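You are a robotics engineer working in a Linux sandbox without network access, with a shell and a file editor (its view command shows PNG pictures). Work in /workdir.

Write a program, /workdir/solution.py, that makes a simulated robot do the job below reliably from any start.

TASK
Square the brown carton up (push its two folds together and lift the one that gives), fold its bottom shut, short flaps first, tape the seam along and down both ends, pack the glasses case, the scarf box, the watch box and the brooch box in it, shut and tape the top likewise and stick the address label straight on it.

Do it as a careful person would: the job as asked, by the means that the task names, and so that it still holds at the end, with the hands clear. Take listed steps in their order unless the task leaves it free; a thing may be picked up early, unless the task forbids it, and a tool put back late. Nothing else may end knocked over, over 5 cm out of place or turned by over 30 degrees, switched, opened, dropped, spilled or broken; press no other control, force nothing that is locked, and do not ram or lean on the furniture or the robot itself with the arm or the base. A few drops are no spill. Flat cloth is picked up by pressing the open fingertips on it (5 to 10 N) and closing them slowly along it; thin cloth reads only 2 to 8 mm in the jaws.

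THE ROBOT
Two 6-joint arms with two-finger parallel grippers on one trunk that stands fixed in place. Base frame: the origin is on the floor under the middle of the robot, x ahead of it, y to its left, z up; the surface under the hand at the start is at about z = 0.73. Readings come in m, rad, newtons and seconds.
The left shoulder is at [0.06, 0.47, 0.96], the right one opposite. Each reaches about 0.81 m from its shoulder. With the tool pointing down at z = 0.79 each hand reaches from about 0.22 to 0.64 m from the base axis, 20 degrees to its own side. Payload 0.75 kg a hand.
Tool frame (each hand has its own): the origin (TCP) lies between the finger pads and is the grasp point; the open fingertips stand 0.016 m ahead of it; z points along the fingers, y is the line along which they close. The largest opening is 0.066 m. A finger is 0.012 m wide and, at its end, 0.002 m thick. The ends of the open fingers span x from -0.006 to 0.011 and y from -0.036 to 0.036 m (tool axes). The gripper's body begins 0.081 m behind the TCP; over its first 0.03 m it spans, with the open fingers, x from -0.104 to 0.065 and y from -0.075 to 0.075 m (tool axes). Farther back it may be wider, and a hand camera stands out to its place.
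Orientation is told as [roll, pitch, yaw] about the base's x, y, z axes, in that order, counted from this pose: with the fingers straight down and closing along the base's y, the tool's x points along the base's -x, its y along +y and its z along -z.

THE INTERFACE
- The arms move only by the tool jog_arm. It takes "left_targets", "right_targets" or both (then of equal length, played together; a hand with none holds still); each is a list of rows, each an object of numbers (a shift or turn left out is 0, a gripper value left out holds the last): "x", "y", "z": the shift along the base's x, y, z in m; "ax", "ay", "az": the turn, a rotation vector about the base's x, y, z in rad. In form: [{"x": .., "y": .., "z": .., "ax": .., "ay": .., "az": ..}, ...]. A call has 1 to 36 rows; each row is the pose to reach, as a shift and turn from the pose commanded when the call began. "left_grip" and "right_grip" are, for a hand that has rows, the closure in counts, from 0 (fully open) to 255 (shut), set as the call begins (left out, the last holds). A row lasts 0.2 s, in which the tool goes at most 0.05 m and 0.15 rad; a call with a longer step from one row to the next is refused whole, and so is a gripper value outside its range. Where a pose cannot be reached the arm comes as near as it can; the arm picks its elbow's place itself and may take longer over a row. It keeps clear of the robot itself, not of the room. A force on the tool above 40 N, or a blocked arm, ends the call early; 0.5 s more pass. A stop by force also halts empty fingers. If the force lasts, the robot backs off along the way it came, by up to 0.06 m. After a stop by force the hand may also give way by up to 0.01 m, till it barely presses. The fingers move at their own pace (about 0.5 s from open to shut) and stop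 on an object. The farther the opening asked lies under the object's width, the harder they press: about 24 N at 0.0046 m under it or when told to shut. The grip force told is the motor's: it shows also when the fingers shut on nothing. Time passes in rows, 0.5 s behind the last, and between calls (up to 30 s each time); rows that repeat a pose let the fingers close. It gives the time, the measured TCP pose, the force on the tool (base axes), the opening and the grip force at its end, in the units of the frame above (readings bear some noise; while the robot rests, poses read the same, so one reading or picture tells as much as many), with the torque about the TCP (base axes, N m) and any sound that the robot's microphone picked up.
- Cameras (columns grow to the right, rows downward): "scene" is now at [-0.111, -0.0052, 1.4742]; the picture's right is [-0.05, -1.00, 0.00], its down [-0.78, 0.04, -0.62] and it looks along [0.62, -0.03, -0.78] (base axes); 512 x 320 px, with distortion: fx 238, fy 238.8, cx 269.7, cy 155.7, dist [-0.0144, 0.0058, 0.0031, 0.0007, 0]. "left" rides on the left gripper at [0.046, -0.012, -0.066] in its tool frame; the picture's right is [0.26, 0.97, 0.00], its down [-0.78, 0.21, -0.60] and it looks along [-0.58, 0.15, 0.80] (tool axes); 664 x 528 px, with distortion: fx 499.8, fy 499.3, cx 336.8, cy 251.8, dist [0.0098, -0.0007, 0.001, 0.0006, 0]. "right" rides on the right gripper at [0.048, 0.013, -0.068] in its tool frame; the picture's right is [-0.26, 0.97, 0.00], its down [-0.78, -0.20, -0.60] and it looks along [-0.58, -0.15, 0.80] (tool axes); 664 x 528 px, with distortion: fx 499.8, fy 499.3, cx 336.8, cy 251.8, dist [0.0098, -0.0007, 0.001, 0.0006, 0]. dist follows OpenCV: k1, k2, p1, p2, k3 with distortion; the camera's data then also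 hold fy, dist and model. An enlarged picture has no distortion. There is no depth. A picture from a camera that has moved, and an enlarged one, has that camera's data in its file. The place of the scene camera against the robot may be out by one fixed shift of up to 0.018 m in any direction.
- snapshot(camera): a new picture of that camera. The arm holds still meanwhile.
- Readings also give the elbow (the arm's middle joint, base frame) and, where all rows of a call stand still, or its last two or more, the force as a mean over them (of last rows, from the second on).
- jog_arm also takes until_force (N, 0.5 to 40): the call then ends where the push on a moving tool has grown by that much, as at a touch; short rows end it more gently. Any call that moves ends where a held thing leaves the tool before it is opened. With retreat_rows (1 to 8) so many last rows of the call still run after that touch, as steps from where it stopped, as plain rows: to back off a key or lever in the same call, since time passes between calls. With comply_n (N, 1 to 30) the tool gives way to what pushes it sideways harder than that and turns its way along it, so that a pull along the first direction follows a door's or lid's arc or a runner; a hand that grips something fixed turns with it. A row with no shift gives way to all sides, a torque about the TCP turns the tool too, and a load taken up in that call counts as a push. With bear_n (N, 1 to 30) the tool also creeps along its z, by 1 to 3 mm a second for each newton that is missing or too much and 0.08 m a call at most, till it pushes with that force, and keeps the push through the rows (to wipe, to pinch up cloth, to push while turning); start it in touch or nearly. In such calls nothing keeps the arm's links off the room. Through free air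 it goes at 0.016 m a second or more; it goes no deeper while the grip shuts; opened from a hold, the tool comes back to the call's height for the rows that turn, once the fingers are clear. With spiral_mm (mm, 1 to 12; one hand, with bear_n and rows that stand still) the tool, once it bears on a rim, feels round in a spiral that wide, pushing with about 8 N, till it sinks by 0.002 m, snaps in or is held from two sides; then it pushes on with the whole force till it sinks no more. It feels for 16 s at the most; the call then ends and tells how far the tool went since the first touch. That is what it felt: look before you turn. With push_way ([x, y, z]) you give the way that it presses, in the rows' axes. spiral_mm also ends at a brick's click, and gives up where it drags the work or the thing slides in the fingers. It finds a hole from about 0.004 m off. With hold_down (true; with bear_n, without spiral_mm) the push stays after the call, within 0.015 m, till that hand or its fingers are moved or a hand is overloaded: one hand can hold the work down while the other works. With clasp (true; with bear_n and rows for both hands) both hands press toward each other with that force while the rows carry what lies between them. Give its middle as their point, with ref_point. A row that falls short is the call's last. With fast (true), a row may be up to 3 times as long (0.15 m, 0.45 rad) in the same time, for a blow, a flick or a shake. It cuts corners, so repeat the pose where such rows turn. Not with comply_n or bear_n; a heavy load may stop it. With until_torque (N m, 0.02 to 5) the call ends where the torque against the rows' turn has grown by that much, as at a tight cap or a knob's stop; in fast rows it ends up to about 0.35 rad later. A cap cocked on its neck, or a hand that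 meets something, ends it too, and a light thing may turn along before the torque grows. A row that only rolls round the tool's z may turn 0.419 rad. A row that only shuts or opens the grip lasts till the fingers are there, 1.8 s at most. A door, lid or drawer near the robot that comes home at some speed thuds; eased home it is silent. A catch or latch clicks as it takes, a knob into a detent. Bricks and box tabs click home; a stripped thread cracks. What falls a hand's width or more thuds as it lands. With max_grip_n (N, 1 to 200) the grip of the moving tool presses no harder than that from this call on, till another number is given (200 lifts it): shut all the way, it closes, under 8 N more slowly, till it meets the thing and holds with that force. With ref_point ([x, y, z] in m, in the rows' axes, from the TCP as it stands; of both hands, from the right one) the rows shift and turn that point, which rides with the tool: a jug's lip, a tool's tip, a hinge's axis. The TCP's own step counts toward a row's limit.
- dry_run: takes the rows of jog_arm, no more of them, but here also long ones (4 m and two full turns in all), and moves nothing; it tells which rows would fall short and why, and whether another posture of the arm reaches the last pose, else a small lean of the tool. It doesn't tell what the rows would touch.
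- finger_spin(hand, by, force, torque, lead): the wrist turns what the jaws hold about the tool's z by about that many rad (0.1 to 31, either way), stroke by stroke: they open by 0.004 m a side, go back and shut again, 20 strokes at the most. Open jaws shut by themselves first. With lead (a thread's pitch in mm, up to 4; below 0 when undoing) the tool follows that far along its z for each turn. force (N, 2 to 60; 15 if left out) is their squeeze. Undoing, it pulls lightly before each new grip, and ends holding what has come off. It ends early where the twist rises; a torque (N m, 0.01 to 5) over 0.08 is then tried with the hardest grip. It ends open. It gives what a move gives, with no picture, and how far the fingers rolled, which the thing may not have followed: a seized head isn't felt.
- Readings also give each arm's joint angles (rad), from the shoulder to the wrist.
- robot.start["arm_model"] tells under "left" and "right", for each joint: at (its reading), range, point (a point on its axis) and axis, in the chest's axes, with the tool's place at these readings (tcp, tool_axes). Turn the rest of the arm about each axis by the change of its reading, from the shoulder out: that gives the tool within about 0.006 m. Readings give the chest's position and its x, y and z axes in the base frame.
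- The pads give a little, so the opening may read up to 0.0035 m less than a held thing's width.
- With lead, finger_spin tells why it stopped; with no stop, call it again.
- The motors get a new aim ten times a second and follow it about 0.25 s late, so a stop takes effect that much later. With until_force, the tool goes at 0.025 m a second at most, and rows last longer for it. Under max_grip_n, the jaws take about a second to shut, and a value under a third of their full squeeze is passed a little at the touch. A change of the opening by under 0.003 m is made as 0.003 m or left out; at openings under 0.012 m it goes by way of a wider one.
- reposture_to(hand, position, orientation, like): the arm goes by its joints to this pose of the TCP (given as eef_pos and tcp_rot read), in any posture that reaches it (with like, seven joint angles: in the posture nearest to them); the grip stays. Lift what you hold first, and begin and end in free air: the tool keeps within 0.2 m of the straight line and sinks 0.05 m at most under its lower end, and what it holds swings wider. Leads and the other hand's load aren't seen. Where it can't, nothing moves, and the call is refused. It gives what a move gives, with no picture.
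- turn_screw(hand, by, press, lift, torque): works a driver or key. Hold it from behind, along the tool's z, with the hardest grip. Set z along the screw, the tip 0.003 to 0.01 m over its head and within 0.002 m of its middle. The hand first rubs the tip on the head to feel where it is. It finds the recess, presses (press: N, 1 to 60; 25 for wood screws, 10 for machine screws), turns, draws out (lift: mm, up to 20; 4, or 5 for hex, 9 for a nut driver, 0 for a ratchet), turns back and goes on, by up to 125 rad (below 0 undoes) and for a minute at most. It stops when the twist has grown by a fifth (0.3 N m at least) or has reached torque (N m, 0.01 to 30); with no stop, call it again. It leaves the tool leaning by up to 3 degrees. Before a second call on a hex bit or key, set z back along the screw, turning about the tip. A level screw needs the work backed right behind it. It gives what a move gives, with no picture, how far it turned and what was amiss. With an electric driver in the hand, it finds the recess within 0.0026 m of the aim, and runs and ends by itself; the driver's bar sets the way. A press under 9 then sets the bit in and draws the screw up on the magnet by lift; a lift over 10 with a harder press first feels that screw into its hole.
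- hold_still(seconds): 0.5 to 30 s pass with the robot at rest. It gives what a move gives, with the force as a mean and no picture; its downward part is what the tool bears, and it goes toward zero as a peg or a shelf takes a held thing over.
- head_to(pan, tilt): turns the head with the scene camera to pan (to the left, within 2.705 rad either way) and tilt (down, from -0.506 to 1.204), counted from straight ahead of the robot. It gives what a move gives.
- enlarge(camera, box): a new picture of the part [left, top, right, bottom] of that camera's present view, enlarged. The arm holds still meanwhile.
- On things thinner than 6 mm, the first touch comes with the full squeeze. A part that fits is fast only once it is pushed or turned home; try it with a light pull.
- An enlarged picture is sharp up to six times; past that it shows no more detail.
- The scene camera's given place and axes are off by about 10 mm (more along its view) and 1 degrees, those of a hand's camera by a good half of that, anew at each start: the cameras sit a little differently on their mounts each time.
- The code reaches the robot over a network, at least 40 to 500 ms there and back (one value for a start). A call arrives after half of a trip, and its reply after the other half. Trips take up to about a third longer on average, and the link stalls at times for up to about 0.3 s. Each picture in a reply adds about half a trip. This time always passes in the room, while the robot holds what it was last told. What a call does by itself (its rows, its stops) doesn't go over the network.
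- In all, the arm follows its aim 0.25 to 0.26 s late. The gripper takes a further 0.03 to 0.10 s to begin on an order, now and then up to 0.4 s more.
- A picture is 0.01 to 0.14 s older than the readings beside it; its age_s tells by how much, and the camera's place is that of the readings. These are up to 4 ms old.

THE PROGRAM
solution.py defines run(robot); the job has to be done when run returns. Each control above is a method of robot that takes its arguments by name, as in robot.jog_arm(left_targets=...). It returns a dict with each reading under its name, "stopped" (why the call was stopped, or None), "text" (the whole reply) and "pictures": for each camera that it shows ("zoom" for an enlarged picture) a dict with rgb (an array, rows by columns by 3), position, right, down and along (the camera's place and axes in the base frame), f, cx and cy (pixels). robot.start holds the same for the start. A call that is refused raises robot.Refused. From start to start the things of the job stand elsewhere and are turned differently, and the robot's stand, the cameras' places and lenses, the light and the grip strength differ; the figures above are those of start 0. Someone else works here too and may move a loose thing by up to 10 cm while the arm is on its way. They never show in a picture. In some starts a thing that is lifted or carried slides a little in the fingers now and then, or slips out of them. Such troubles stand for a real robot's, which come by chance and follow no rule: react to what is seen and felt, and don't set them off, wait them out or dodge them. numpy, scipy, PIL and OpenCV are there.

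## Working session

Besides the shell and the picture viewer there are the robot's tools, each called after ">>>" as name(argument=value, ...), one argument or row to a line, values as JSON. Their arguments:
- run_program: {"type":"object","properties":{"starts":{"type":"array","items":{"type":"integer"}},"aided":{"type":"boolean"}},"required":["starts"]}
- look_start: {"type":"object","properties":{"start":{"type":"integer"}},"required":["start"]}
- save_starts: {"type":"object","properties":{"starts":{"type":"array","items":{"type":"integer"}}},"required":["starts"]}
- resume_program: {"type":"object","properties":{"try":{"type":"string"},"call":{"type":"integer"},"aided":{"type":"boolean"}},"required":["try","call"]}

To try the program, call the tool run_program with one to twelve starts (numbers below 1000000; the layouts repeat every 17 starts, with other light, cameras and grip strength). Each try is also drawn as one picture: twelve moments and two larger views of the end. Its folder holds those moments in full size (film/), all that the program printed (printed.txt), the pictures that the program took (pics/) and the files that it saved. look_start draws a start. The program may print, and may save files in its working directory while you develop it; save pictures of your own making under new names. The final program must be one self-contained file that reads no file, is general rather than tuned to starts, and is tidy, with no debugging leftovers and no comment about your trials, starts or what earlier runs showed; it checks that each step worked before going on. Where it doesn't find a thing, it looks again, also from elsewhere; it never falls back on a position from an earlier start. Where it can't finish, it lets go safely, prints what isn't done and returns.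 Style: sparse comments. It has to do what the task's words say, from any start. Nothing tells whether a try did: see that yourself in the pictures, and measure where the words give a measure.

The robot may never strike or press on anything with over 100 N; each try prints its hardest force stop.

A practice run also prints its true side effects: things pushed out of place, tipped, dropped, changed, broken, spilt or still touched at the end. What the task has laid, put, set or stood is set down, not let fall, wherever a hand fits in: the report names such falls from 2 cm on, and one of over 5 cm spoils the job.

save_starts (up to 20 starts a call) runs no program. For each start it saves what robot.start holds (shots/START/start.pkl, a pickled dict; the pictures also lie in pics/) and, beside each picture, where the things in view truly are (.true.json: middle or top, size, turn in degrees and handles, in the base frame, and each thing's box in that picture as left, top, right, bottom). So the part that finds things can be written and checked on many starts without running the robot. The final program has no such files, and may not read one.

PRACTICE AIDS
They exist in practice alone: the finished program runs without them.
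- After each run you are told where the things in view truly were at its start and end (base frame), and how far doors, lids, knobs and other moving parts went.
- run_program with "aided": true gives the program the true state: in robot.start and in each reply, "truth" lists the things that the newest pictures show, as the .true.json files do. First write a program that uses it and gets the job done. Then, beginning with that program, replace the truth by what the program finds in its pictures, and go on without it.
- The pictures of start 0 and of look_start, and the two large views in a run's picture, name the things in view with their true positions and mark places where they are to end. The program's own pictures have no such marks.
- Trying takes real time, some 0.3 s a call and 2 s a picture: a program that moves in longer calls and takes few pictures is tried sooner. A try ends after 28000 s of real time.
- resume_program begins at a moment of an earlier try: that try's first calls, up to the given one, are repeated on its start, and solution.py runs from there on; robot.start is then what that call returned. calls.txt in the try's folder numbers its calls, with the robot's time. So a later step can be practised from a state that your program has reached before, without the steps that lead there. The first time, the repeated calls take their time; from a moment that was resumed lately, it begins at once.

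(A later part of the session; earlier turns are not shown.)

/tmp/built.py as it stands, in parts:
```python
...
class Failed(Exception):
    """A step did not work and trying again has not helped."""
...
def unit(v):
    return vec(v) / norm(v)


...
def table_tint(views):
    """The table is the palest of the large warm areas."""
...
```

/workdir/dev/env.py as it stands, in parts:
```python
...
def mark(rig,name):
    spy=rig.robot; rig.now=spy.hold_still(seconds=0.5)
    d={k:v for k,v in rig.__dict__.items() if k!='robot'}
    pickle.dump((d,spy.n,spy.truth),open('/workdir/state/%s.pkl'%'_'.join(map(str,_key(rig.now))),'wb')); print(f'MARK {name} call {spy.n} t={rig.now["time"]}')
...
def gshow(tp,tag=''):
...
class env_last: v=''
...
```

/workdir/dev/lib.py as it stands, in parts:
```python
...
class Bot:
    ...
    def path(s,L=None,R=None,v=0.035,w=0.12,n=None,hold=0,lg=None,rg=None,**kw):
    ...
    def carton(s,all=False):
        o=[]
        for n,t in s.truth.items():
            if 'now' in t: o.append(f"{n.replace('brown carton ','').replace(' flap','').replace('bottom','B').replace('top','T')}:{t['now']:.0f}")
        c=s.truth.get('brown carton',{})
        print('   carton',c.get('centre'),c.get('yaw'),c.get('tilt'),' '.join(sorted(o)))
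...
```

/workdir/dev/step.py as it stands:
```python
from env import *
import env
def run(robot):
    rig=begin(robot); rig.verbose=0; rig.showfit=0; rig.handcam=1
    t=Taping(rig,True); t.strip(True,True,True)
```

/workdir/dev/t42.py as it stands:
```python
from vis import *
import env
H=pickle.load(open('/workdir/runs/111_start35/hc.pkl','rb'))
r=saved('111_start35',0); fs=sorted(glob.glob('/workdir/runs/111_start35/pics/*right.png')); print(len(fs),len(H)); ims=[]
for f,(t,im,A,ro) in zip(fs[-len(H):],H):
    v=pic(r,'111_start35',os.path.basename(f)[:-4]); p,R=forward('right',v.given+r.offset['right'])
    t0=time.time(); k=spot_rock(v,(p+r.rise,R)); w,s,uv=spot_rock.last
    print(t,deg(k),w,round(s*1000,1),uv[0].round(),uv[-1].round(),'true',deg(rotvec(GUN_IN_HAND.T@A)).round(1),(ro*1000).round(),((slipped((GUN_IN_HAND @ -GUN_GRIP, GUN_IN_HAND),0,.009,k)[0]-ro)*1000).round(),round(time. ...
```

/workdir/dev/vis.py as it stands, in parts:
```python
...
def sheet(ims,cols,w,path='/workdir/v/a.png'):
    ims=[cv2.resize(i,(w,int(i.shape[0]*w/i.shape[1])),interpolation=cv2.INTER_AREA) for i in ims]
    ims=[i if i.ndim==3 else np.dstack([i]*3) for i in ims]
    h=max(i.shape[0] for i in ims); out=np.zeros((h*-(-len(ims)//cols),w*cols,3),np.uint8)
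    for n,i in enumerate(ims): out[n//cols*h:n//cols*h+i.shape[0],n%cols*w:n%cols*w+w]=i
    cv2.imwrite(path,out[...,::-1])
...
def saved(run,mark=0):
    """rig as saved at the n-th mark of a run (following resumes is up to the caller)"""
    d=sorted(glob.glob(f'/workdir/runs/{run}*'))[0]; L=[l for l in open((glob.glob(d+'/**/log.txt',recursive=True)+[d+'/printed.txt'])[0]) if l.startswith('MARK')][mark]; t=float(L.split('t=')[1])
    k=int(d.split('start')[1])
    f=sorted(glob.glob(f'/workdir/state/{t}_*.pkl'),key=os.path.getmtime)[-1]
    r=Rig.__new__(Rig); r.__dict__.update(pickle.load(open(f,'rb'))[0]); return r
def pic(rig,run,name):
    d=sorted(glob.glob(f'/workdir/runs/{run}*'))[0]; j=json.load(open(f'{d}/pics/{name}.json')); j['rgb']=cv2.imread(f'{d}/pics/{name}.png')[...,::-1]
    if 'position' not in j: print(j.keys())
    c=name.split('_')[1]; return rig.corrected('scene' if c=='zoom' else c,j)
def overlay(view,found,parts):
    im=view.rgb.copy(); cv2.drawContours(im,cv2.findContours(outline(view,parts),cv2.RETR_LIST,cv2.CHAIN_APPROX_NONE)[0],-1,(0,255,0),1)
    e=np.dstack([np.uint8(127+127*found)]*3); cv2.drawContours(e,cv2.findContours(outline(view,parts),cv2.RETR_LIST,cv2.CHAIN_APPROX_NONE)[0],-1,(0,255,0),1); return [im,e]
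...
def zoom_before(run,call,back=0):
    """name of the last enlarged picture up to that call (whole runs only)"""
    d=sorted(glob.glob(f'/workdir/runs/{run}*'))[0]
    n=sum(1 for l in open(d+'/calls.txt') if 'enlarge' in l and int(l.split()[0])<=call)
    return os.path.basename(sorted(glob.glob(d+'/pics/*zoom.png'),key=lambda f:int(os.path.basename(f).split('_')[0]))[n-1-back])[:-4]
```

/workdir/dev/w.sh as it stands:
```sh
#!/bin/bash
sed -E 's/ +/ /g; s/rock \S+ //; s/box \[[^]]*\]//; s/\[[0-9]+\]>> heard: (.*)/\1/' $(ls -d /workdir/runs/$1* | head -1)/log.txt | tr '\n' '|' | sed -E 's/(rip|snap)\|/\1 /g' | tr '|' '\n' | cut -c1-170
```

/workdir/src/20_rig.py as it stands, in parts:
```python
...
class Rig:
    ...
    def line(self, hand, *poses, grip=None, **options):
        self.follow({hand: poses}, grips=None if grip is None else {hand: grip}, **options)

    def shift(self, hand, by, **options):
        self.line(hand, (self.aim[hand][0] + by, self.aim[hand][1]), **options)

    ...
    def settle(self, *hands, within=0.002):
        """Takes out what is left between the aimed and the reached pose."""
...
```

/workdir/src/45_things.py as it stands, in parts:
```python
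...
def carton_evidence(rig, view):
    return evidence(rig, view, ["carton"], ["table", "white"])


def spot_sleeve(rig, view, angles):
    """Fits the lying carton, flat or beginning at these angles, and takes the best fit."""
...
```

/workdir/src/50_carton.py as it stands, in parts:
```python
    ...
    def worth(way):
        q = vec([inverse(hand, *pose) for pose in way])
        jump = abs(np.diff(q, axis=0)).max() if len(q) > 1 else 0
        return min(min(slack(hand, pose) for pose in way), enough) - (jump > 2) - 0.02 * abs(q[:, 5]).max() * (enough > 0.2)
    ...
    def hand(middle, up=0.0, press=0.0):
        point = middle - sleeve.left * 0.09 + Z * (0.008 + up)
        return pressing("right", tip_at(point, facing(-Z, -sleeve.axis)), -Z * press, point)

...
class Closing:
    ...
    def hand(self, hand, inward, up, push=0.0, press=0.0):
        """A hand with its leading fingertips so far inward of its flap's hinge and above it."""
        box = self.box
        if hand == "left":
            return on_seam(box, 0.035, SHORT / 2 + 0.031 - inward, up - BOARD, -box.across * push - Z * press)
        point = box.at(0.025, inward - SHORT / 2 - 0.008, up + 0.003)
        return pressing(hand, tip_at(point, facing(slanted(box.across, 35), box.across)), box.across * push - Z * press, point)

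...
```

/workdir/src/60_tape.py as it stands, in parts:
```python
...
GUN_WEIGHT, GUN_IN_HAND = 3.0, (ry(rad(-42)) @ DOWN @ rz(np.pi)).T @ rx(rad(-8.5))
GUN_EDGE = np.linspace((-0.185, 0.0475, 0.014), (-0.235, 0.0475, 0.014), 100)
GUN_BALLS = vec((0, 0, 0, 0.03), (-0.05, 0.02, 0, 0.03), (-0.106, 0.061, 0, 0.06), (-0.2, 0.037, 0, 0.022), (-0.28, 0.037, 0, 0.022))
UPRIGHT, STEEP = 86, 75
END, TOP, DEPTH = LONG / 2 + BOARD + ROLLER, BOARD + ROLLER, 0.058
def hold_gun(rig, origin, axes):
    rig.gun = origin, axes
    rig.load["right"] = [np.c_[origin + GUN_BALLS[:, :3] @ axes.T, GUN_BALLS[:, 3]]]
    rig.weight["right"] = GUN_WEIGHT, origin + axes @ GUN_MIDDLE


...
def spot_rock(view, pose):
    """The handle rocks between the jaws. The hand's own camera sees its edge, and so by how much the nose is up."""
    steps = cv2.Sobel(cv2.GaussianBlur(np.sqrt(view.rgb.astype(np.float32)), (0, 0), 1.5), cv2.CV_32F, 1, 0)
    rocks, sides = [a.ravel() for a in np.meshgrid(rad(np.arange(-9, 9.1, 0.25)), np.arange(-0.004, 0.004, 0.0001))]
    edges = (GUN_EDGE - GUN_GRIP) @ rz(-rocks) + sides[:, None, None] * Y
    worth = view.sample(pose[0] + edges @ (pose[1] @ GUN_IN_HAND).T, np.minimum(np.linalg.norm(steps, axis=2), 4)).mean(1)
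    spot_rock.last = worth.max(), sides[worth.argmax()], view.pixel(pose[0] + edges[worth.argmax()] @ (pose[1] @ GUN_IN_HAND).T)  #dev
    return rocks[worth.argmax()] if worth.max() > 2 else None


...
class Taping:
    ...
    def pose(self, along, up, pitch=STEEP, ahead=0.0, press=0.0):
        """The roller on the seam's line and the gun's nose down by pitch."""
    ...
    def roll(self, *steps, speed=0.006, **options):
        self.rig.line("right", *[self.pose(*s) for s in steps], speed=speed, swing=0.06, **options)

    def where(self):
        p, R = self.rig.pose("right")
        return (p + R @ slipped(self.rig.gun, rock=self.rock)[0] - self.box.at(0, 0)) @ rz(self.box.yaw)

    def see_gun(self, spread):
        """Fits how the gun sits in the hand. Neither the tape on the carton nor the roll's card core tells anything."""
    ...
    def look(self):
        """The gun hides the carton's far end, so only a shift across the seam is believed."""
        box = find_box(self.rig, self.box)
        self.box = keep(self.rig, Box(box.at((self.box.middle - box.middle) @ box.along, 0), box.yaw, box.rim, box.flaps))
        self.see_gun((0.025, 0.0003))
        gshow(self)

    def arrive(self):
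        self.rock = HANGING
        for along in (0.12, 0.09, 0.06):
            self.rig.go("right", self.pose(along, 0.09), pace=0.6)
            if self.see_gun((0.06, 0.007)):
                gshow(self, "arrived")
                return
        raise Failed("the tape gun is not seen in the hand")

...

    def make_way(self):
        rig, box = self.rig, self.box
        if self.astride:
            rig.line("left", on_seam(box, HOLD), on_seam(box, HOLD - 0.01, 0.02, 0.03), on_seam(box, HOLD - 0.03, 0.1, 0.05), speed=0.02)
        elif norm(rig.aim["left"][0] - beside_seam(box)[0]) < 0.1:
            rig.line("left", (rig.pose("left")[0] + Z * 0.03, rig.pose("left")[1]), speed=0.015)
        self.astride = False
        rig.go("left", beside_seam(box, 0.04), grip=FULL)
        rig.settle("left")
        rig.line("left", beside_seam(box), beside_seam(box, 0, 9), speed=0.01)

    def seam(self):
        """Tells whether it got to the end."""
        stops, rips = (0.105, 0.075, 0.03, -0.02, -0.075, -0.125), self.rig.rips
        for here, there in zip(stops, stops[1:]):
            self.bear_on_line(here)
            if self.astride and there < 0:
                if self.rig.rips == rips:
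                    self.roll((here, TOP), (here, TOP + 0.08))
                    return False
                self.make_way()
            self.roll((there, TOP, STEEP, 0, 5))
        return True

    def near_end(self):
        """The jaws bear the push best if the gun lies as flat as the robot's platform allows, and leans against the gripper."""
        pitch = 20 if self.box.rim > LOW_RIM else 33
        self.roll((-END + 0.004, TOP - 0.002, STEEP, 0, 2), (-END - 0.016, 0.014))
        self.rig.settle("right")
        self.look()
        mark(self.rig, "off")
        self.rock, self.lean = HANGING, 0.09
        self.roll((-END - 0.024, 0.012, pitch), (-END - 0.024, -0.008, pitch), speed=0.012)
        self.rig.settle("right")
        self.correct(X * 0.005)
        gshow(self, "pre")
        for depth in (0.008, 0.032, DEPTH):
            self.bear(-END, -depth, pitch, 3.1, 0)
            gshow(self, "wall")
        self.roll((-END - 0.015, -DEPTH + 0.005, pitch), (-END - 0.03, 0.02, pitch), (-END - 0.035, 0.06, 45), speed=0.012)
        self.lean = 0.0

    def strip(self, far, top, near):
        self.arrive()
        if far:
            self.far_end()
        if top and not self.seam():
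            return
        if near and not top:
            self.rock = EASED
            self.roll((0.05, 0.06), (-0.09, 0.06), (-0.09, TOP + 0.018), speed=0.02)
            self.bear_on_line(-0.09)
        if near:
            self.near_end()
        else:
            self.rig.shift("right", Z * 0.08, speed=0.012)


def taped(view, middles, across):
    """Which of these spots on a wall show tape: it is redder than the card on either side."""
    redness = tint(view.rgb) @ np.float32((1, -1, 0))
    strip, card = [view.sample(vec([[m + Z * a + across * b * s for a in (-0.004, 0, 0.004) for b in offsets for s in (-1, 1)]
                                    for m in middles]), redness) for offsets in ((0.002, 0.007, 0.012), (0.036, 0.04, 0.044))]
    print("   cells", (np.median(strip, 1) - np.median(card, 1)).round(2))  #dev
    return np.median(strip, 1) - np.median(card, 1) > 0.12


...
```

```bash
cd /workdir && sed -i 's/np.arange(-0.004, 0.004, 0.0001)/np.arange(-0.002, 0.012, 0.0001)/; s/np.linspace((-0.185, 0.0475, 0.014), (-0.235, 0.0475, 0.014), 100)/np.linspace((-0.165, 0.0475, 0.014), (-0.228, 0.0475, 0.014), 100)/' src/60_tape.py && cd dev && python t42.py; python - <<'E'
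import sys; sys.path.insert(0,'/workdir/dev')
from env import *
print(GUN_IN_HAND)
E
```

```text
12 12
arrived -1.75 3.7319665 4.2 [120.  -5.] [181. 490.] true [-0.4  1.8  0.6] [160.  26. 118.] [ 5. 13. -4.] 0.19
before -1.0 3.7134109 4.3 [117.  -3.] [183. 491.] true [ 0.5  1.8 -0. ] [160.  28. 118.] [ 6.  9. -4.] 0.09
 3.5 3.7423706 3.7 [105.   9.] [204. 496.] true [-0.7  1.4  5.2] [160.  11. 119.] [ 6. 10. -2.] 0.17
up 3.5 3.807294 3.6 [105.   9.] [205. 496.] true [0.1 1.6 4.8] [160.  13. 120.] [ 6.  9. -3.] 0.1
 2.75 3.7591457 3.8 [107.   7.] [201. 495.] true [-0.4 -0.1  3.6] [165.  16. 115.] [2. 8. 2.] 0.09
righted 3.25 3.7681086 3.7 [105.   8.] [203. 496.] true [-0.1  0.2  2.8] [163.  19. 116.] [3. 4. 1.] 0.09
 2.0 3.7450914 4.0 [108.   5.] [196. 494.] true [-0.9  0.9  3.2] [163.  18. 117.] [ 3.  9. -1.] 0.09
 2.0 3.756469 4.0 [108.   5.] [196. 494.] true [1.7 1.1 3.1] [162.  18. 119.] [ 4.  9. -2.] 0.09
 1.75 3.7578864 4.1 [108.   5.] [195. 494.] true [-0.1  1.1  2.5] [163.  21. 118.] [ 3.  7. -2.] 0.09
 2.25 3.7782998 3.9 [108.   6.] [198. 495.] true [0.1 1.3 2.9] [162.  20. 118.] [ 5.  6. -2.] 0.09
 0.7500000000000001 3.7970371 4.0 [112.   1.] [191. 493.] true [1.7 1.4 2.5] [161.  22. 119.] [ 5.  9. -4.] 0.09
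pre -0.25 3.9887323 4.5 [113.  -0.] [184. 492.] true [1.  1.8 0.9] [162.  29. 119.] [ 4.  5. -5.] 0.09
[[ 0.743 -0.099  0.662]
 [ 0.    -0.989 -0.148]
 [ 0.669  0.11  -0.735]]
```

```bash
cd /workdir && python - <<'E'
p='src/60_tape.py'; s=open(p).read()
s=s.replace("np.linspace((-0.165, 0.0475, 0.014), (-0.228, 0.0475, 0.014), 100)","np.linspace((-0.17, 0.0475, 0.023), (-0.226, 0.0475, 0.023), 100)").replace("np.arange(-0.002, 0.012, 0.0001)","np.arange(-0.006, 0.006, 0.0001)")
open(p,'w').write(s)
E
cd dev && python t42.py
```

```text
12 12
arrived -1.75 3.5366366 -2.8 [117. -31.] [182. 501.] true [-0.4  1.8  0.6] [160.  26. 118.] [ 5. 13. -4.] 0.17
before -1.0 3.5228782 -2.7 [113. -28.] [184. 502.] true [ 0.5  1.8 -0. ] [160.  28. 118.] [ 6.  9. -4.] 0.08
 3.5 3.6384726 -3.1 [100. -14.] [207. 509.] true [-0.7  1.4  5.2] [160.  11. 119.] [ 6. 10. -2.] 0.08
up 3.5 3.689863 -3.1 [100. -14.] [207. 509.] true [0.1 1.6 4.8] [160.  13. 120.] [ 6.  9. -3.] 0.08
 2.75 3.6273077 -3.0 [102. -16.] [203. 508.] true [-0.4 -0.1  3.6] [165.  16. 115.] [2. 8. 2.] 0.08
righted 2.5 3.6120777 -2.9 [102. -17.] [201. 507.] true [-0.1  0.2  2.8] [163.  19. 116.] [3. 6. 1.] 0.08
 2.0 3.6081195 -2.9 [104. -18.] [199. 507.] true [-0.9  0.9  3.2] [163.  18. 117.] [ 3.  9. -1.] 0.08
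 2.0 3.5881345 -2.9 [104. -18.] [199. 507.] true [1.7 1.1 3.1] [162.  18. 119.] [ 4.  9. -2.] 0.08
 1.75 3.6153574 -2.8 [104. -19.] [197. 506.] true [-0.1  1.1  2.5] [163.  21. 118.] [ 3.  7. -2.] 0.08
 1.75 3.630028 -2.8 [104. -19.] [197. 506.] true [0.1 1.3 2.9] [162.  20. 118.] [ 5.  8. -2.] 0.08
 2.25 3.6017976 -2.9 [103. -17.] [200. 507.] true [1.7 1.4 2.5] [161.  22. 119.] [ 5.  4. -3.] 0.08
pre -0.25 3.7661474 -2.5 [109. -25.] [186. 503.] true [1.  1.8 0.9] [162.  29. 119.] [ 4.  5. -5.] 0.08
```

```bash
cd /workdir && python - <<'E'
p='src/60_tape.py'; s=open(p).read()
s=s.replace("np.linspace((-0.17, 0.0475, 0.023), (-0.226, 0.0475, 0.023), 100)","np.linspace((-0.17, 0.0465, 0.019), (-0.226, 0.0485, 0.019), 100)")
s=s.replace("np.arange(-9, 9.1, 0.25)","np.arange(-10, 12, 0.25)")
s=s.replace("return rocks[worth.argmax()] if worth.max() > 2 else None","return rocks[worth > worth.max() - 0.1].mean() if worth.max() > 2 else None")
a=s.index("    def arrive(self):"); b=s.index("def taped(")
s=s[:a]+'''    def see_rock(self):
        """Tells whether the gun has rocked since the last look."""
        before, seen = self.rock, spot_rock(self.rig.look("right"), self.rig.pose("right"))
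        self.rock = before if seen is None else seen
        print(f"   r {np.degrees(self.rock):.1f}/{spot_rock.last[0]:.1f}", end="")  #dev
        return abs(self.rock - before) > rad(1.5)

    def arrive(self):
        for along in (0.12, 0.09, 0.06):
            self.rig.go("right", self.pose(along, 0.09), pace=0.6)
            self.see_rock()
            if self.see_gun((0.06, 0.007)):
                gshow(self, "arrived")
                return
        raise Failed("the tape gun is not seen in the hand")

    def come_to(self, *step):
        """Brings the roller through free air to a place just off the carton."""
        self.roll(*step, speed=0.012, rest=1)
        self.see_rock()
        self.roll(step[-1])
        self.rig.settle("right")
        gshow(self, "pre")

    def correct(self, error):
        """The roller is so far, in the carton's axes, from where it was thought to be."""
        origin, axes = self.rig.gun
        hold_gun(self.rig, origin + rz(self.box.yaw) @ error @ self.rig.pose("right")[1], axes)

    def bear(self, along, up, pitch, ahead, press):
        """Presses the roller on the carton, and learns from where it comes to rest how far it is from the hand."""
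        out, sunk = unit((-ahead, 0, press)), 0.0
        for _ in range(10):
            self.roll((along, up, pitch, ahead, press), rest=1)
            rocked = self.see_rock()
            miss = np.clip((self.where() - (along, 0, up)) @ out, -0.005, 0.01)
            self.correct(-out * miss)
            sunk -= miss
            print(f"   give {miss * 1000:.1f}", end="")  #dev
            if sunk > 0.022:
                break
            if abs(miss) < 0.002 and not rocked:
                return
            if rocked and ahead > 0:
                self.roll((along - 0.002, self.where()[2], pitch), (along - 0.002, up, pitch))
        raise Failed("the roller does not come to bear on the carton")

    def bear_on_line(self, along, up=TOP, pitch=STEEP, ahead=0, press=5):
        """The roller is eased and set right if it has run off the seam's line."""
        self.bear(along, up, pitch, ahead, press)
        self.look()
        if abs(self.where()[1] - self.aside) > 0.004:
            self.roll((along, up, pitch), (along - 0.003 * np.sign(ahead), up + 0.003 * np.sign(press), pitch), rest=1)
            self.rig.settle("right")
            self.roll((along, up, pitch))
            self.bear(along, up, pitch, ahead, press)
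            gshow(self, "righted")

    def far_end(self):
        self.come_to((END + 0.018, 0.04, UPRIGHT), (END + 0.018, -DEPTH, UPRIGHT))
        self.bear_on_line(END, -DEPTH, UPRIGHT, -3.5, 0)
        self.bear(END, -0.032, UPRIGHT - 2, -3.5, 0)
        self.roll((END, -0.004, UPRIGHT - 4, -3.5), speed=0.005, rest=1)
        gshow(self, "up")
        self.come_to((END + 0.004, 0.002), (END, TOP + 0.018), (0.105, TOP + 0.018))

'''+s[s.index("    def make_way(self):"):s.index("    def near_end(self):")]+'''    def near_end(self):
        """The jaws bear the push best if the gun lies as flat as the robot's platform allows, and leans against the gripper."""
        pitch = 20 if self.box.rim > LOW_RIM else 33
        self.roll((-END + 0.004, TOP - 0.002, STEEP, 0, 2), (-END - 0.016, 0.014))
        self.rig.settle("right")
        self.look()
        mark(self.rig, "off")
        self.lean = 0.19
        self.come_to((-END - 0.022, 0.012, pitch), (-END - 0.022, -0.01, pitch))
        self.correct(X * 0.005)
        for depth in (0.01, 0.034, DEPTH):
            self.bear(-END, -depth, pitch, 3.1, 0)
            gshow(self, "wall")
        self.roll((-END - 0.015, -DEPTH + 0.005, pitch), (-END - 0.03, 0.02, pitch), (-END - 0.035, 0.06, 45), speed=0.012)

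    def strip(self, far, top, near):
        self.rock, self.lean = 0.0, 0.0
        self.arrive()
        if far:
            self.far_end()
        elif top or near:
            self.come_to((0.05, 0.06), (0.105 if top else -0.09, 0.06), (0.105 if top else -0.09, TOP + 0.018))
        if top and not self.seam():
            return
        if near and not top:
            if far:
                self.come_to((0.05, 0.06), (-0.09, 0.06), (-0.09, TOP + 0.018))
            self.bear_on_line(-0.09)
        if near:
            self.near_end()
        else:
            self.rig.shift("right", Z * 0.08, speed=0.012)


'''+s[b:]
open(p,'w').write(s)
E
grep -n "def strip" -A22 src/60_tape.py | head -30; cd dev; sed -i 's/deg(k),w/round(deg(k),1),w/' t42.py; python t42.py
```

```text
297:    def strip(self, far, top, near):
298-        self.rock, self.lean = 0.0, 0.0
299-        self.arrive()
300-        if far:
301-            self.far_end()
302-        elif top or near:
303-            self.come_to((0.05, 0.06), (0.105 if top else -0.09, 0.06), (0.105 if top else -0.09, TOP + 0.018))
304-        if top and not self.seam():
305-            return
306-        if near and not top:
307-            if far:
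308-                self.come_to((0.05, 0.06), (-0.09, 0.06), (-0.09, TOP + 0.018))
309-            self.bear_on_line(-0.09)
310-        if near:
311-            self.near_end()
312-        else:
313-            self.rig.shift("right", Z * 0.08, speed=0.012)
314-
315-
316-def taped(view, middles, across):
317-    """Which of these spots on a wall show tape: it is redder than the card on either side."""
318-    redness = tint(view.rgb) @ np.float32((1, -1, 0))
319-    strip, card = [view.sample(vec([[m + Z * a + across * b * s for a in (-0.004, 0, 0.004) for b in offsets for s in (-1, 1)]
12 12
arrived 0.3 3.78623 0.3 [121.   2.] [180. 490.] true [-0.4  1.8  0.6] [160.  26. 118.] [ 5.  6. -3.] 0.21
before 0.6 3.763665 0.3 [121.   1.] [179. 490.] true [ 0.5  1.8 -0. ] [160.  28. 118.] [ 6.  3. -3.] 0.1
 5.7 3.7578743 -0.2 [107.  17.] [205. 497.] true [-0.7  1.4  5.2] [160.  11. 119.] [ 5.  3. -0.] 0.1
up 5.7 3.8265362 -0.2 [107.  17.] [205. 497.] true [0.1 1.6 4.8] [160.  13. 120.] [ 6.  1. -1.] 0.1
 4.6 3.7390277 0.0 [108.  15.] [200. 497.] true [-0.4 -0.1  3.6] [165.  16. 115.] [1. 2. 3.] 0.1
righted 4.4 3.7726438 -0.1 [111.  12.] [198. 496.] true [-0.1  0.2  2.8] [163.  19. 116.] [ 3. -0.  2.] 0.1
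 3.8 3.7704573 0.0 [112.  11.] [195. 495.] true [-0.9  0.9  3.2] [163.  18. 117.] [3. 3. 0.] 0.1
 3.7 3.7594805 0.0 [112.  11.] [195. 495.] true [1.7 1.1 3.1] [162.  18. 119.] [ 4.  3. -1.] 0.1
 3.5 3.7876236 0.1 [113.  10.] [193. 494.] true [-0.1  1.1  2.5] [163.  21. 118.] [ 3.  1. -1.] 0.1
 3.4 3.8064814 0.1 [113.  10.] [193. 494.] true [0.1 1.3 2.9] [162.  20. 118.] [ 5.  2. -1.] 0.1
 3.0 3.8427594 0.1 [113.  10.] [193. 494.] true [1.7 1.4 2.5] [161.  22. 119.] [ 5.  1. -2.] 0.1
pre 1.6 3.997117 0.5 [115.   6.] [183. 492.] true [1.  1.8 0.9] [162.  29. 119.] [ 4. -1. -3.] 0.1
```

```bash
cd /workdir && python - <<'E'
p='src/60_tape.py'; s=open(p).read()
a=s.index("        elif top or near:"); b=s.index("        if near:\n            self.near_end()")
s=s[:a]+'''        if top and not self.seam():
            return
        if near and not top:
            self.come_to((0.05, 0.06), (-0.09, 0.06), (-0.09, TOP + 0.018))
            self.bear_on_line(-0.09)
'''+s[b:]
s=s.replace('''        self.come_to((END + 0.004, 0.002), (END, TOP + 0.018), (0.105, TOP + 0.018))
''','''        self.roll((END + 0.004, 0.002), (END, TOP + 0.018), speed=0.01)
''')
s=s.replace('''-0.075, -0.125), self.rig.rips
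''','''-0.075, -0.125), self.rig.rips
        self.come_to((stops[0], TOP + 0.018))
''')
s=s.replace("def come_to(self, *step):","def come_to(self, *steps):").replace("self.roll(*step, speed=0.012, rest=1)","self.roll(*steps, speed=0.012, rest=1)").replace("self.roll(step[-1])","self.roll(steps[-1])")
open(p,'w').write(s)
E
sed -i 's/; rig.handcam=1//' dev/step.py
bash dev/w.sh 110_start25 | head -30 | cut -c1-120; bash dev/w.sh 110_start27 | tail -22 | cut -c1-130; for k in 29 30; do grep -B7 -A1 "Trouble: the carton is not" runs/110_start$k/log.txt | grep -E "miss|\['" | cut -c1-130; done
```

```text
MARK 0:find_the_things cpu 12 call 47 t=95.4
 [63] miss carton #1 [0.803 0.604]
 [64] miss carton #2 [0.782 0.564]
 [69] miss carton #1 [0.808 0.588]
 [70] miss carton #2 [0.806 0.545]
squeezed: wall 2 B 0 ? 0 0 T 0 ? 0 0
raised -31: wall 2 B 0 ? 0 0 T 0 ? 0 0
 [86] miss carton #1 [0.771 0.552]
 [87] miss carton #2 [0.776 0.538]
 [91] miss carton #1 [0.825 0.612]
 [92] miss carton #2 [0.82 0.599]
squeezed: wall 2 B 0 ? 0 0 T 0 ? 0 0
raised -36: wall 2 B 0 ? 0 0 T 0 ? 0 0
 [108] miss carton #1 [0.766 0.549]
 [109] miss carton #2 [0.755 0.516]
 [113] miss carton #1 [0.803 0.528]
 [114] miss carton #2 [0.83 0.517]
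 [139] miss carton #1 [0.76 0.523]
 [140] miss carton #2 [0.765 0.5 ]
squeezed: wall 2 B 0 ? 0 0 T 0 ? 0 0
raised -31: wall 2 B 0 ? 0 0 T 0 ? 0 0
 [156] miss carton #1 [0.649 0.467]
 [157] miss carton #2 [0.703 0.489]
 [161] miss carton #1 [0.735 0.619]
 [162] miss carton #2 [0.73 0.56]
squeezed: wall 2 B 0 ? 0 0 T 0 ? 0 0
raised -34: wall 2 B 0 ? 0 0 T 0 ? 0 0
 [178] miss carton #1 [0.654 0.466]
 [179] miss carton #2 [0.664 0.446]
 [183] miss carton #1 [0.743 0.627]
Trouble: the carton is not seen as it should be
['stand:10', 'stand_on_top:222', 'clasp:198', 'approach:316', '<lambda>:222', 'find_sleeve:284', '_s:113', 'search:311']
trouble: c=[0. 0. 0.] long=[1. 0. 0.] up=[0. 0. 1.] wall ? B ? ? ? ? T ? ? ? ?
 [112] miss carton #1 [0.813 0.609]
 [113] miss carton #2 [0.825 0.579]
 [115] miss carton #3 [0.799 0.626]
 [116] miss carton #4 [0.775 0.631]
 [119] miss carton #5 [0.914 0.196]
 [122] miss carton #6 [0.999 0.233]
Trouble: the carton is not seen as it should be
['stand:10', 'stand_on_top:222', 'clasp:198', 'approach:316', '<lambda>:222', 'find_sleeve:284', '_s:113', 'search:311']
trouble: c=[0. 0. 0.] long=[1. 0. 0.] up=[0. 0. 1.] wall ? B ? ? ? ? T ? ? ? ?
 [134] miss carton #1 [0.807 0.615]
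 [135] miss carton #2 [0.829 0.594]
 [137] miss carton #3 [0.791 0.629]
 [138] miss carton #4 [0.801 0.616]
 [141] miss carton #5 [0.889 0.203]
 [144] miss carton #6 [0.999 0.233]
Trouble: the carton is not seen as it should be
['stand:10', 'stand_on_top:222', 'clasp:198', 'approach:316', '<lambda>:222', 'find_sleeve:284', '_s:113', 'search:311']
trouble: c=[0. 0. 0.] long=[1. 0. 0.] up=[0. 0. 1.] wall ? B ? ? ? ? T ? ? ? ?
FAILED stand it on its top
   [706] miss carton #1 [0.988 0.299]
   [707] miss carton #2 [0.967 0.281]
['<lambda>:50', 'seal:28', 'tape_seam:329', 'strip:286', 'near_end:263', 'look:179', 'find_box:288', '_s:113', 'search:311']
   [749] miss carton #1 [0.954 0.25 ]
   [750] miss carton #2 [0.953 0.238]
['<lambda>:50', 'seal:28', 'tape_seam:329', 'strip:286', 'near_end:263', 'look:179', 'find_box:288', '_s:113', 'search:311']
   [848] miss carton #1 [0.966 0.239]
   [849] miss carton #2 [0.948 0.231]
['<lambda>:50', 'seal:28', 'tape_seam:329', 'strip:286', 'near_end:263', 'look:179', 'find_box:288', '_s:113', 'search:311']
```

>>> resume_program(
  try="110_start35",
  call=162,
  aided=true,
)

```text
start 35: the program ran to its end; ended at 502 s after 108 calls; force stops 0; side effects: carton back bottom is still touched; tape gun is still touched; picture: runs/112_start35/film.png
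truly, at the start (base frame, m): brown carton middle [0.437, -0.145, 0.732], turned -90.0 degrees; glasses case middle [0.403, 0.105, 0.748], turned -89.0 degrees; brown carton inside top [0.392, -0.145, 0.818], turned -90.0 degrees; scarf box middle [0.487, 0.105, 0.745], turned -92.0 degrees; watch box middle [0.303, 0.233, 0.75], turned -132.0 degrees; brooch box middle [0.282, 0.145, 0.744], turned -100.0 degrees; address label middle [0.6, 0.115, 0.805], turned -90.0 degrees; brown carton front bottom flap middle [0.343, -0.145, 0.732], turned to 0.0 degrees (shut 90.0, open 0.0); brown carton left bottom flap middle [0.347, -0.11, 0.739], turned to 0.0 degrees (shut 90.0, open 0.0); brown carton back bottom flap middle [0.343, -0.315, 0.742], turned to 0.0 degrees (shut 90.0, open 0.0); brown carton left wall middle [0.437, -0.11, 0.739], turned to 2.0 degrees (shut 90.0, open 0.0); brown carton back wall middle [0.437, -0.315, 0.742], turned to 178.0 degrees (shut 90.0, open 0.0); brown carton front top flap middle [0.531, -0.145, 0.732], turned to 0.0 degrees (shut 90.0, open 0.0); brown carton left top flap middle [0.527, -0.11, 0.739], turned to 0.0 degrees (shut 90.0, open 0.0); brown carton back top flap middle [0.531, -0.315, 0.742], turned to 0.0 degrees (shut 90.0, open 0.0); phone bridge middle [0.517, 0.295, 0.747], turned -90.0 degrees
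truly, at the end (base frame, m): brown carton middle [0.382, -0.257, 0.866], turned -23.0 degrees; glasses case middle [0.403, 0.105, 0.748], turned -89.0 degrees; brown carton inside top [0.416, -0.177, 0.911], turned -23.0 degrees; scarf box middle [0.487, 0.105, 0.745], turned -92.0 degrees; watch box middle [0.303, 0.233, 0.75], turned -132.0 degrees; brooch box middle [0.282, 0.145, 0.744], turned -100.0 degrees; address label middle [0.6, 0.115, 0.805], turned -90.0 degrees; brown carton back bottom flap middle [0.437, -0.138, 0.917], turned to 90.3 degrees (shut 90.0, open 0.0); brown carton back wall middle [0.454, -0.098, 0.866], turned to 91.6 degrees (shut 90.0, open 0.0); red tape gun middle [0.215, -0.06, 1.107], turned -35.0 degrees; brown carton left bottom flap middle [0.345, -0.148, 0.913], turned to 90.2 degrees (shut 90.0, open 0.0); brown carton front bottom flap middle [0.399, -0.217, 0.917], turned to 90.1 degrees (shut 90.0, open 0.0); brown carton left wall middle [0.306, -0.13, 0.866], turned to 88.4 degrees (shut 90.0, open 0.0); brown carton left top flap middle [0.306, -0.13, 0.777], turned to 0.0 degrees (shut 90.0, open 0.0); brown carton front top flap middle [0.383, -0.256, 0.773], turned to 1.1 degrees (shut 90.0, open 0.0); label feeder middle [0.626, 0.115, 0.767], turned -90.0 degrees
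truly, parts that move: brown carton front bottom flap turns from 90 (shut) to 0 (open) degrees: 0 at the start, 0 to 90.3 on the way, 90.1 at the end; brown carton left bottom flap turns from 90 (shut) to 0 (open) degrees: 0 at the start, 0 to 90.4 on the way, 90.2 at the end; brown carton back bottom flap turns from 90 (shut) to 0 (open) degrees: 0 at the start, 0 to 90.3 on the way, 90.3 at the end; brown carton left wall turns from 90 (shut) to 0 (open) degrees: 2 at the start, 2 to 88.4 on the way, 88.4 at the end; brown carton back wall turns from 90 (shut) to 0 (open) degrees: 178 at the start, 91.6 to 178 on the way, 91.6 at the end; brown carton front top flap turns from 90 (shut) to 0 (open) degrees: 0 at the start, 0 to 1.2 on the way, 1.1 at the end; brown carton left top flap turns from 90 (shut) to 0 (open) degrees: 0 at the start, 0 to 0 on the way, 0 at the end; brown carton back top flap turns from 90 (shut) to 0 (open) degrees: 0 at the start, 0 to 0.4 on the way, 0.1 at the end
MARK off call 249 t=468.5
```

```bash
cd /workdir && bash dev/w.sh 112 | cut -c1-190
```

```text
resumed, mismatch 0.1
 r 0.5/3.7 hold 1.8 -0.3 match 0.94 0.55 arrived w20.5 n [123 11 95] TRUE [126 14 99] err [-2 -0 -0] axis [ 3 -2] 
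 r 0.7/3.7 pre w20.5 n [156 1 -56] TRUE [160 4 -52] err [-2 -0 -1] axis [4 0] 
 r 4.0/3.8 give 1.3 r 5.1/3.7 give -0.1 hold 0.1 0.0 match 0.90 0.66 w20.7 n [136 3 -57] TRUE [139 6 -55] err [-1 -0 -1] axis [4 0] 
 rip  r 5.4/3.8 give -0.1 rip  up w20.7 n [136 0 -6] TRUE [138 2 -2] err [-3 -0 -1] axis [5 0] 
 r 4.3/3.8 pre w20.5 n [105 0 34] TRUE [108 1 38] err [-3 -0 -1] axis [4 1] 
 rip  r 4.2/3.8 give -4.9 r 4.1/3.8 give 0.9 hold -1.0 -0.0 match 0.89 0.53 w20.5 n [104 -5 16] TRUE [105 -4 15] err [-3 -0 -1] axis [4 2] 
 r 3.8/3.8 give -1.1 righted w20.5 n [104 -2 16] TRUE [105 0 15] err [-2 -0 -1] axis [3 1] 
 rip  r 3.4/3.7 give 0.4 hold 0.6 0.1 match 0.89 0.54 w20.5 n [78 -4 16] TRUE [81 -3 15] err [-4 -0 -1] axis [5 1] 
 rip, rip  r 3.1/3.7 give 0.3 hold 0.2 -0.0 match 0.92 0.38 w20.5 n [33 -6 16] TRUE [37 -4 15] err [-3 -0 -0] axis [4 1] 
 r 3.1/3.8 give -0.6 righted w20.5 n [33 -1 16] TRUE [37 0 15] err [-3 -0 -0] axis [4 1] 
 rip  r 3.1/3.7 give -0.0 hold -0.3 -0.1 match 0.96 0.35 w20.5 n [-13 -6 16] TRUE [-10 -3 15] err [-2 0 -1] axis [3 1] 
 r 3.1/3.8 give 0.0 righted w20.5 n [-21 -1 16] TRUE [-20 2 14] err [-1 0 -1] axis [1 0] 
 rip, rip  r 3.0/3.7 give 0.0 hold -0.3 0.0 match 0.94 0.28 w20.5 n [-74 -4 16] TRUE [-71 -2 15] err [-3 0 -0] axis [4 1] 
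 rip  hold -0.3 -0.1 match 0.94 0.19 w20.5 n [-152 -3 13] TRUE [-149 1 12] err [-2 1 -0] axis [2 0] 
MARK off call 249 t=468.5
 r 2.9/4.0 pre w20.5 n [-158 1 -10] TRUE [-155 4 -10] err [-2 1 -0] axis [ 1 12] 
 r -0.4/3.9 give -2.8 rip  r -2.1/3.9 give -0.8 r -2.2/3.9 give -0.3 wall w20.9 n [-136 -1 -10] TRUE [-136 -1 -10] err [ 1 -1 -1] axis [-2 9] 
 rip  r -2.5/3.9 give 0.3 wall w20.9 n [-136 2 -32] TRUE [-136 0 -34] err [ 3 -1 -1] axis [-2 8] 
 rip  r -2.5/3.8 give -0.3 wall w20.9 n [-136 1 -58] TRUE [-136 -0 -58] err [ 3 -1 -1] axis [-2 8] 
 snap 
```

```bash
cd /workdir && sed -i 's/self.lean = 0.19/self.lean = 0.15/' src/60_tape.py && cat > dev/t43.py <<'E'
from vis import *
import env
ims=[]
for run,call,ang in (('110_start25',63,FLAT),('110_start25',156,FLAT),('110_start27',112,SQUARE),('110_start27',115,SQUARE)):
    r=saved(run,0); v=pic(r,run,zoom_before(run,call)); f=carton_evidence(r,v)
    got=[]; e0=env.edge_match
    def spy(view,found,parts): got.append(parts); return e0(view,found,parts)
    env.edge_match=spy; s=env.spot_sleeve(r,v,[ang]); env.edge_match=e0
    print(run,call,s,env_last.v,r.table_tint['scene']); ims+=overlay(v,f,got[-1])
sheet(ims,4,400)
E
cd dev; python t43.py
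```

```text
110_start25 63 None [0.811 0.696] [ 0.077 -0.203  5.553]
110_start25 156 None [0.773 0.704] [ 0.077 -0.203  5.553]
110_start27 112 None [0.813 0.609] [ 0.131 -0.177  5.05 ]
110_start27 115 None [0.799 0.626] [ 0.131 -0.177  5.05 ]
```

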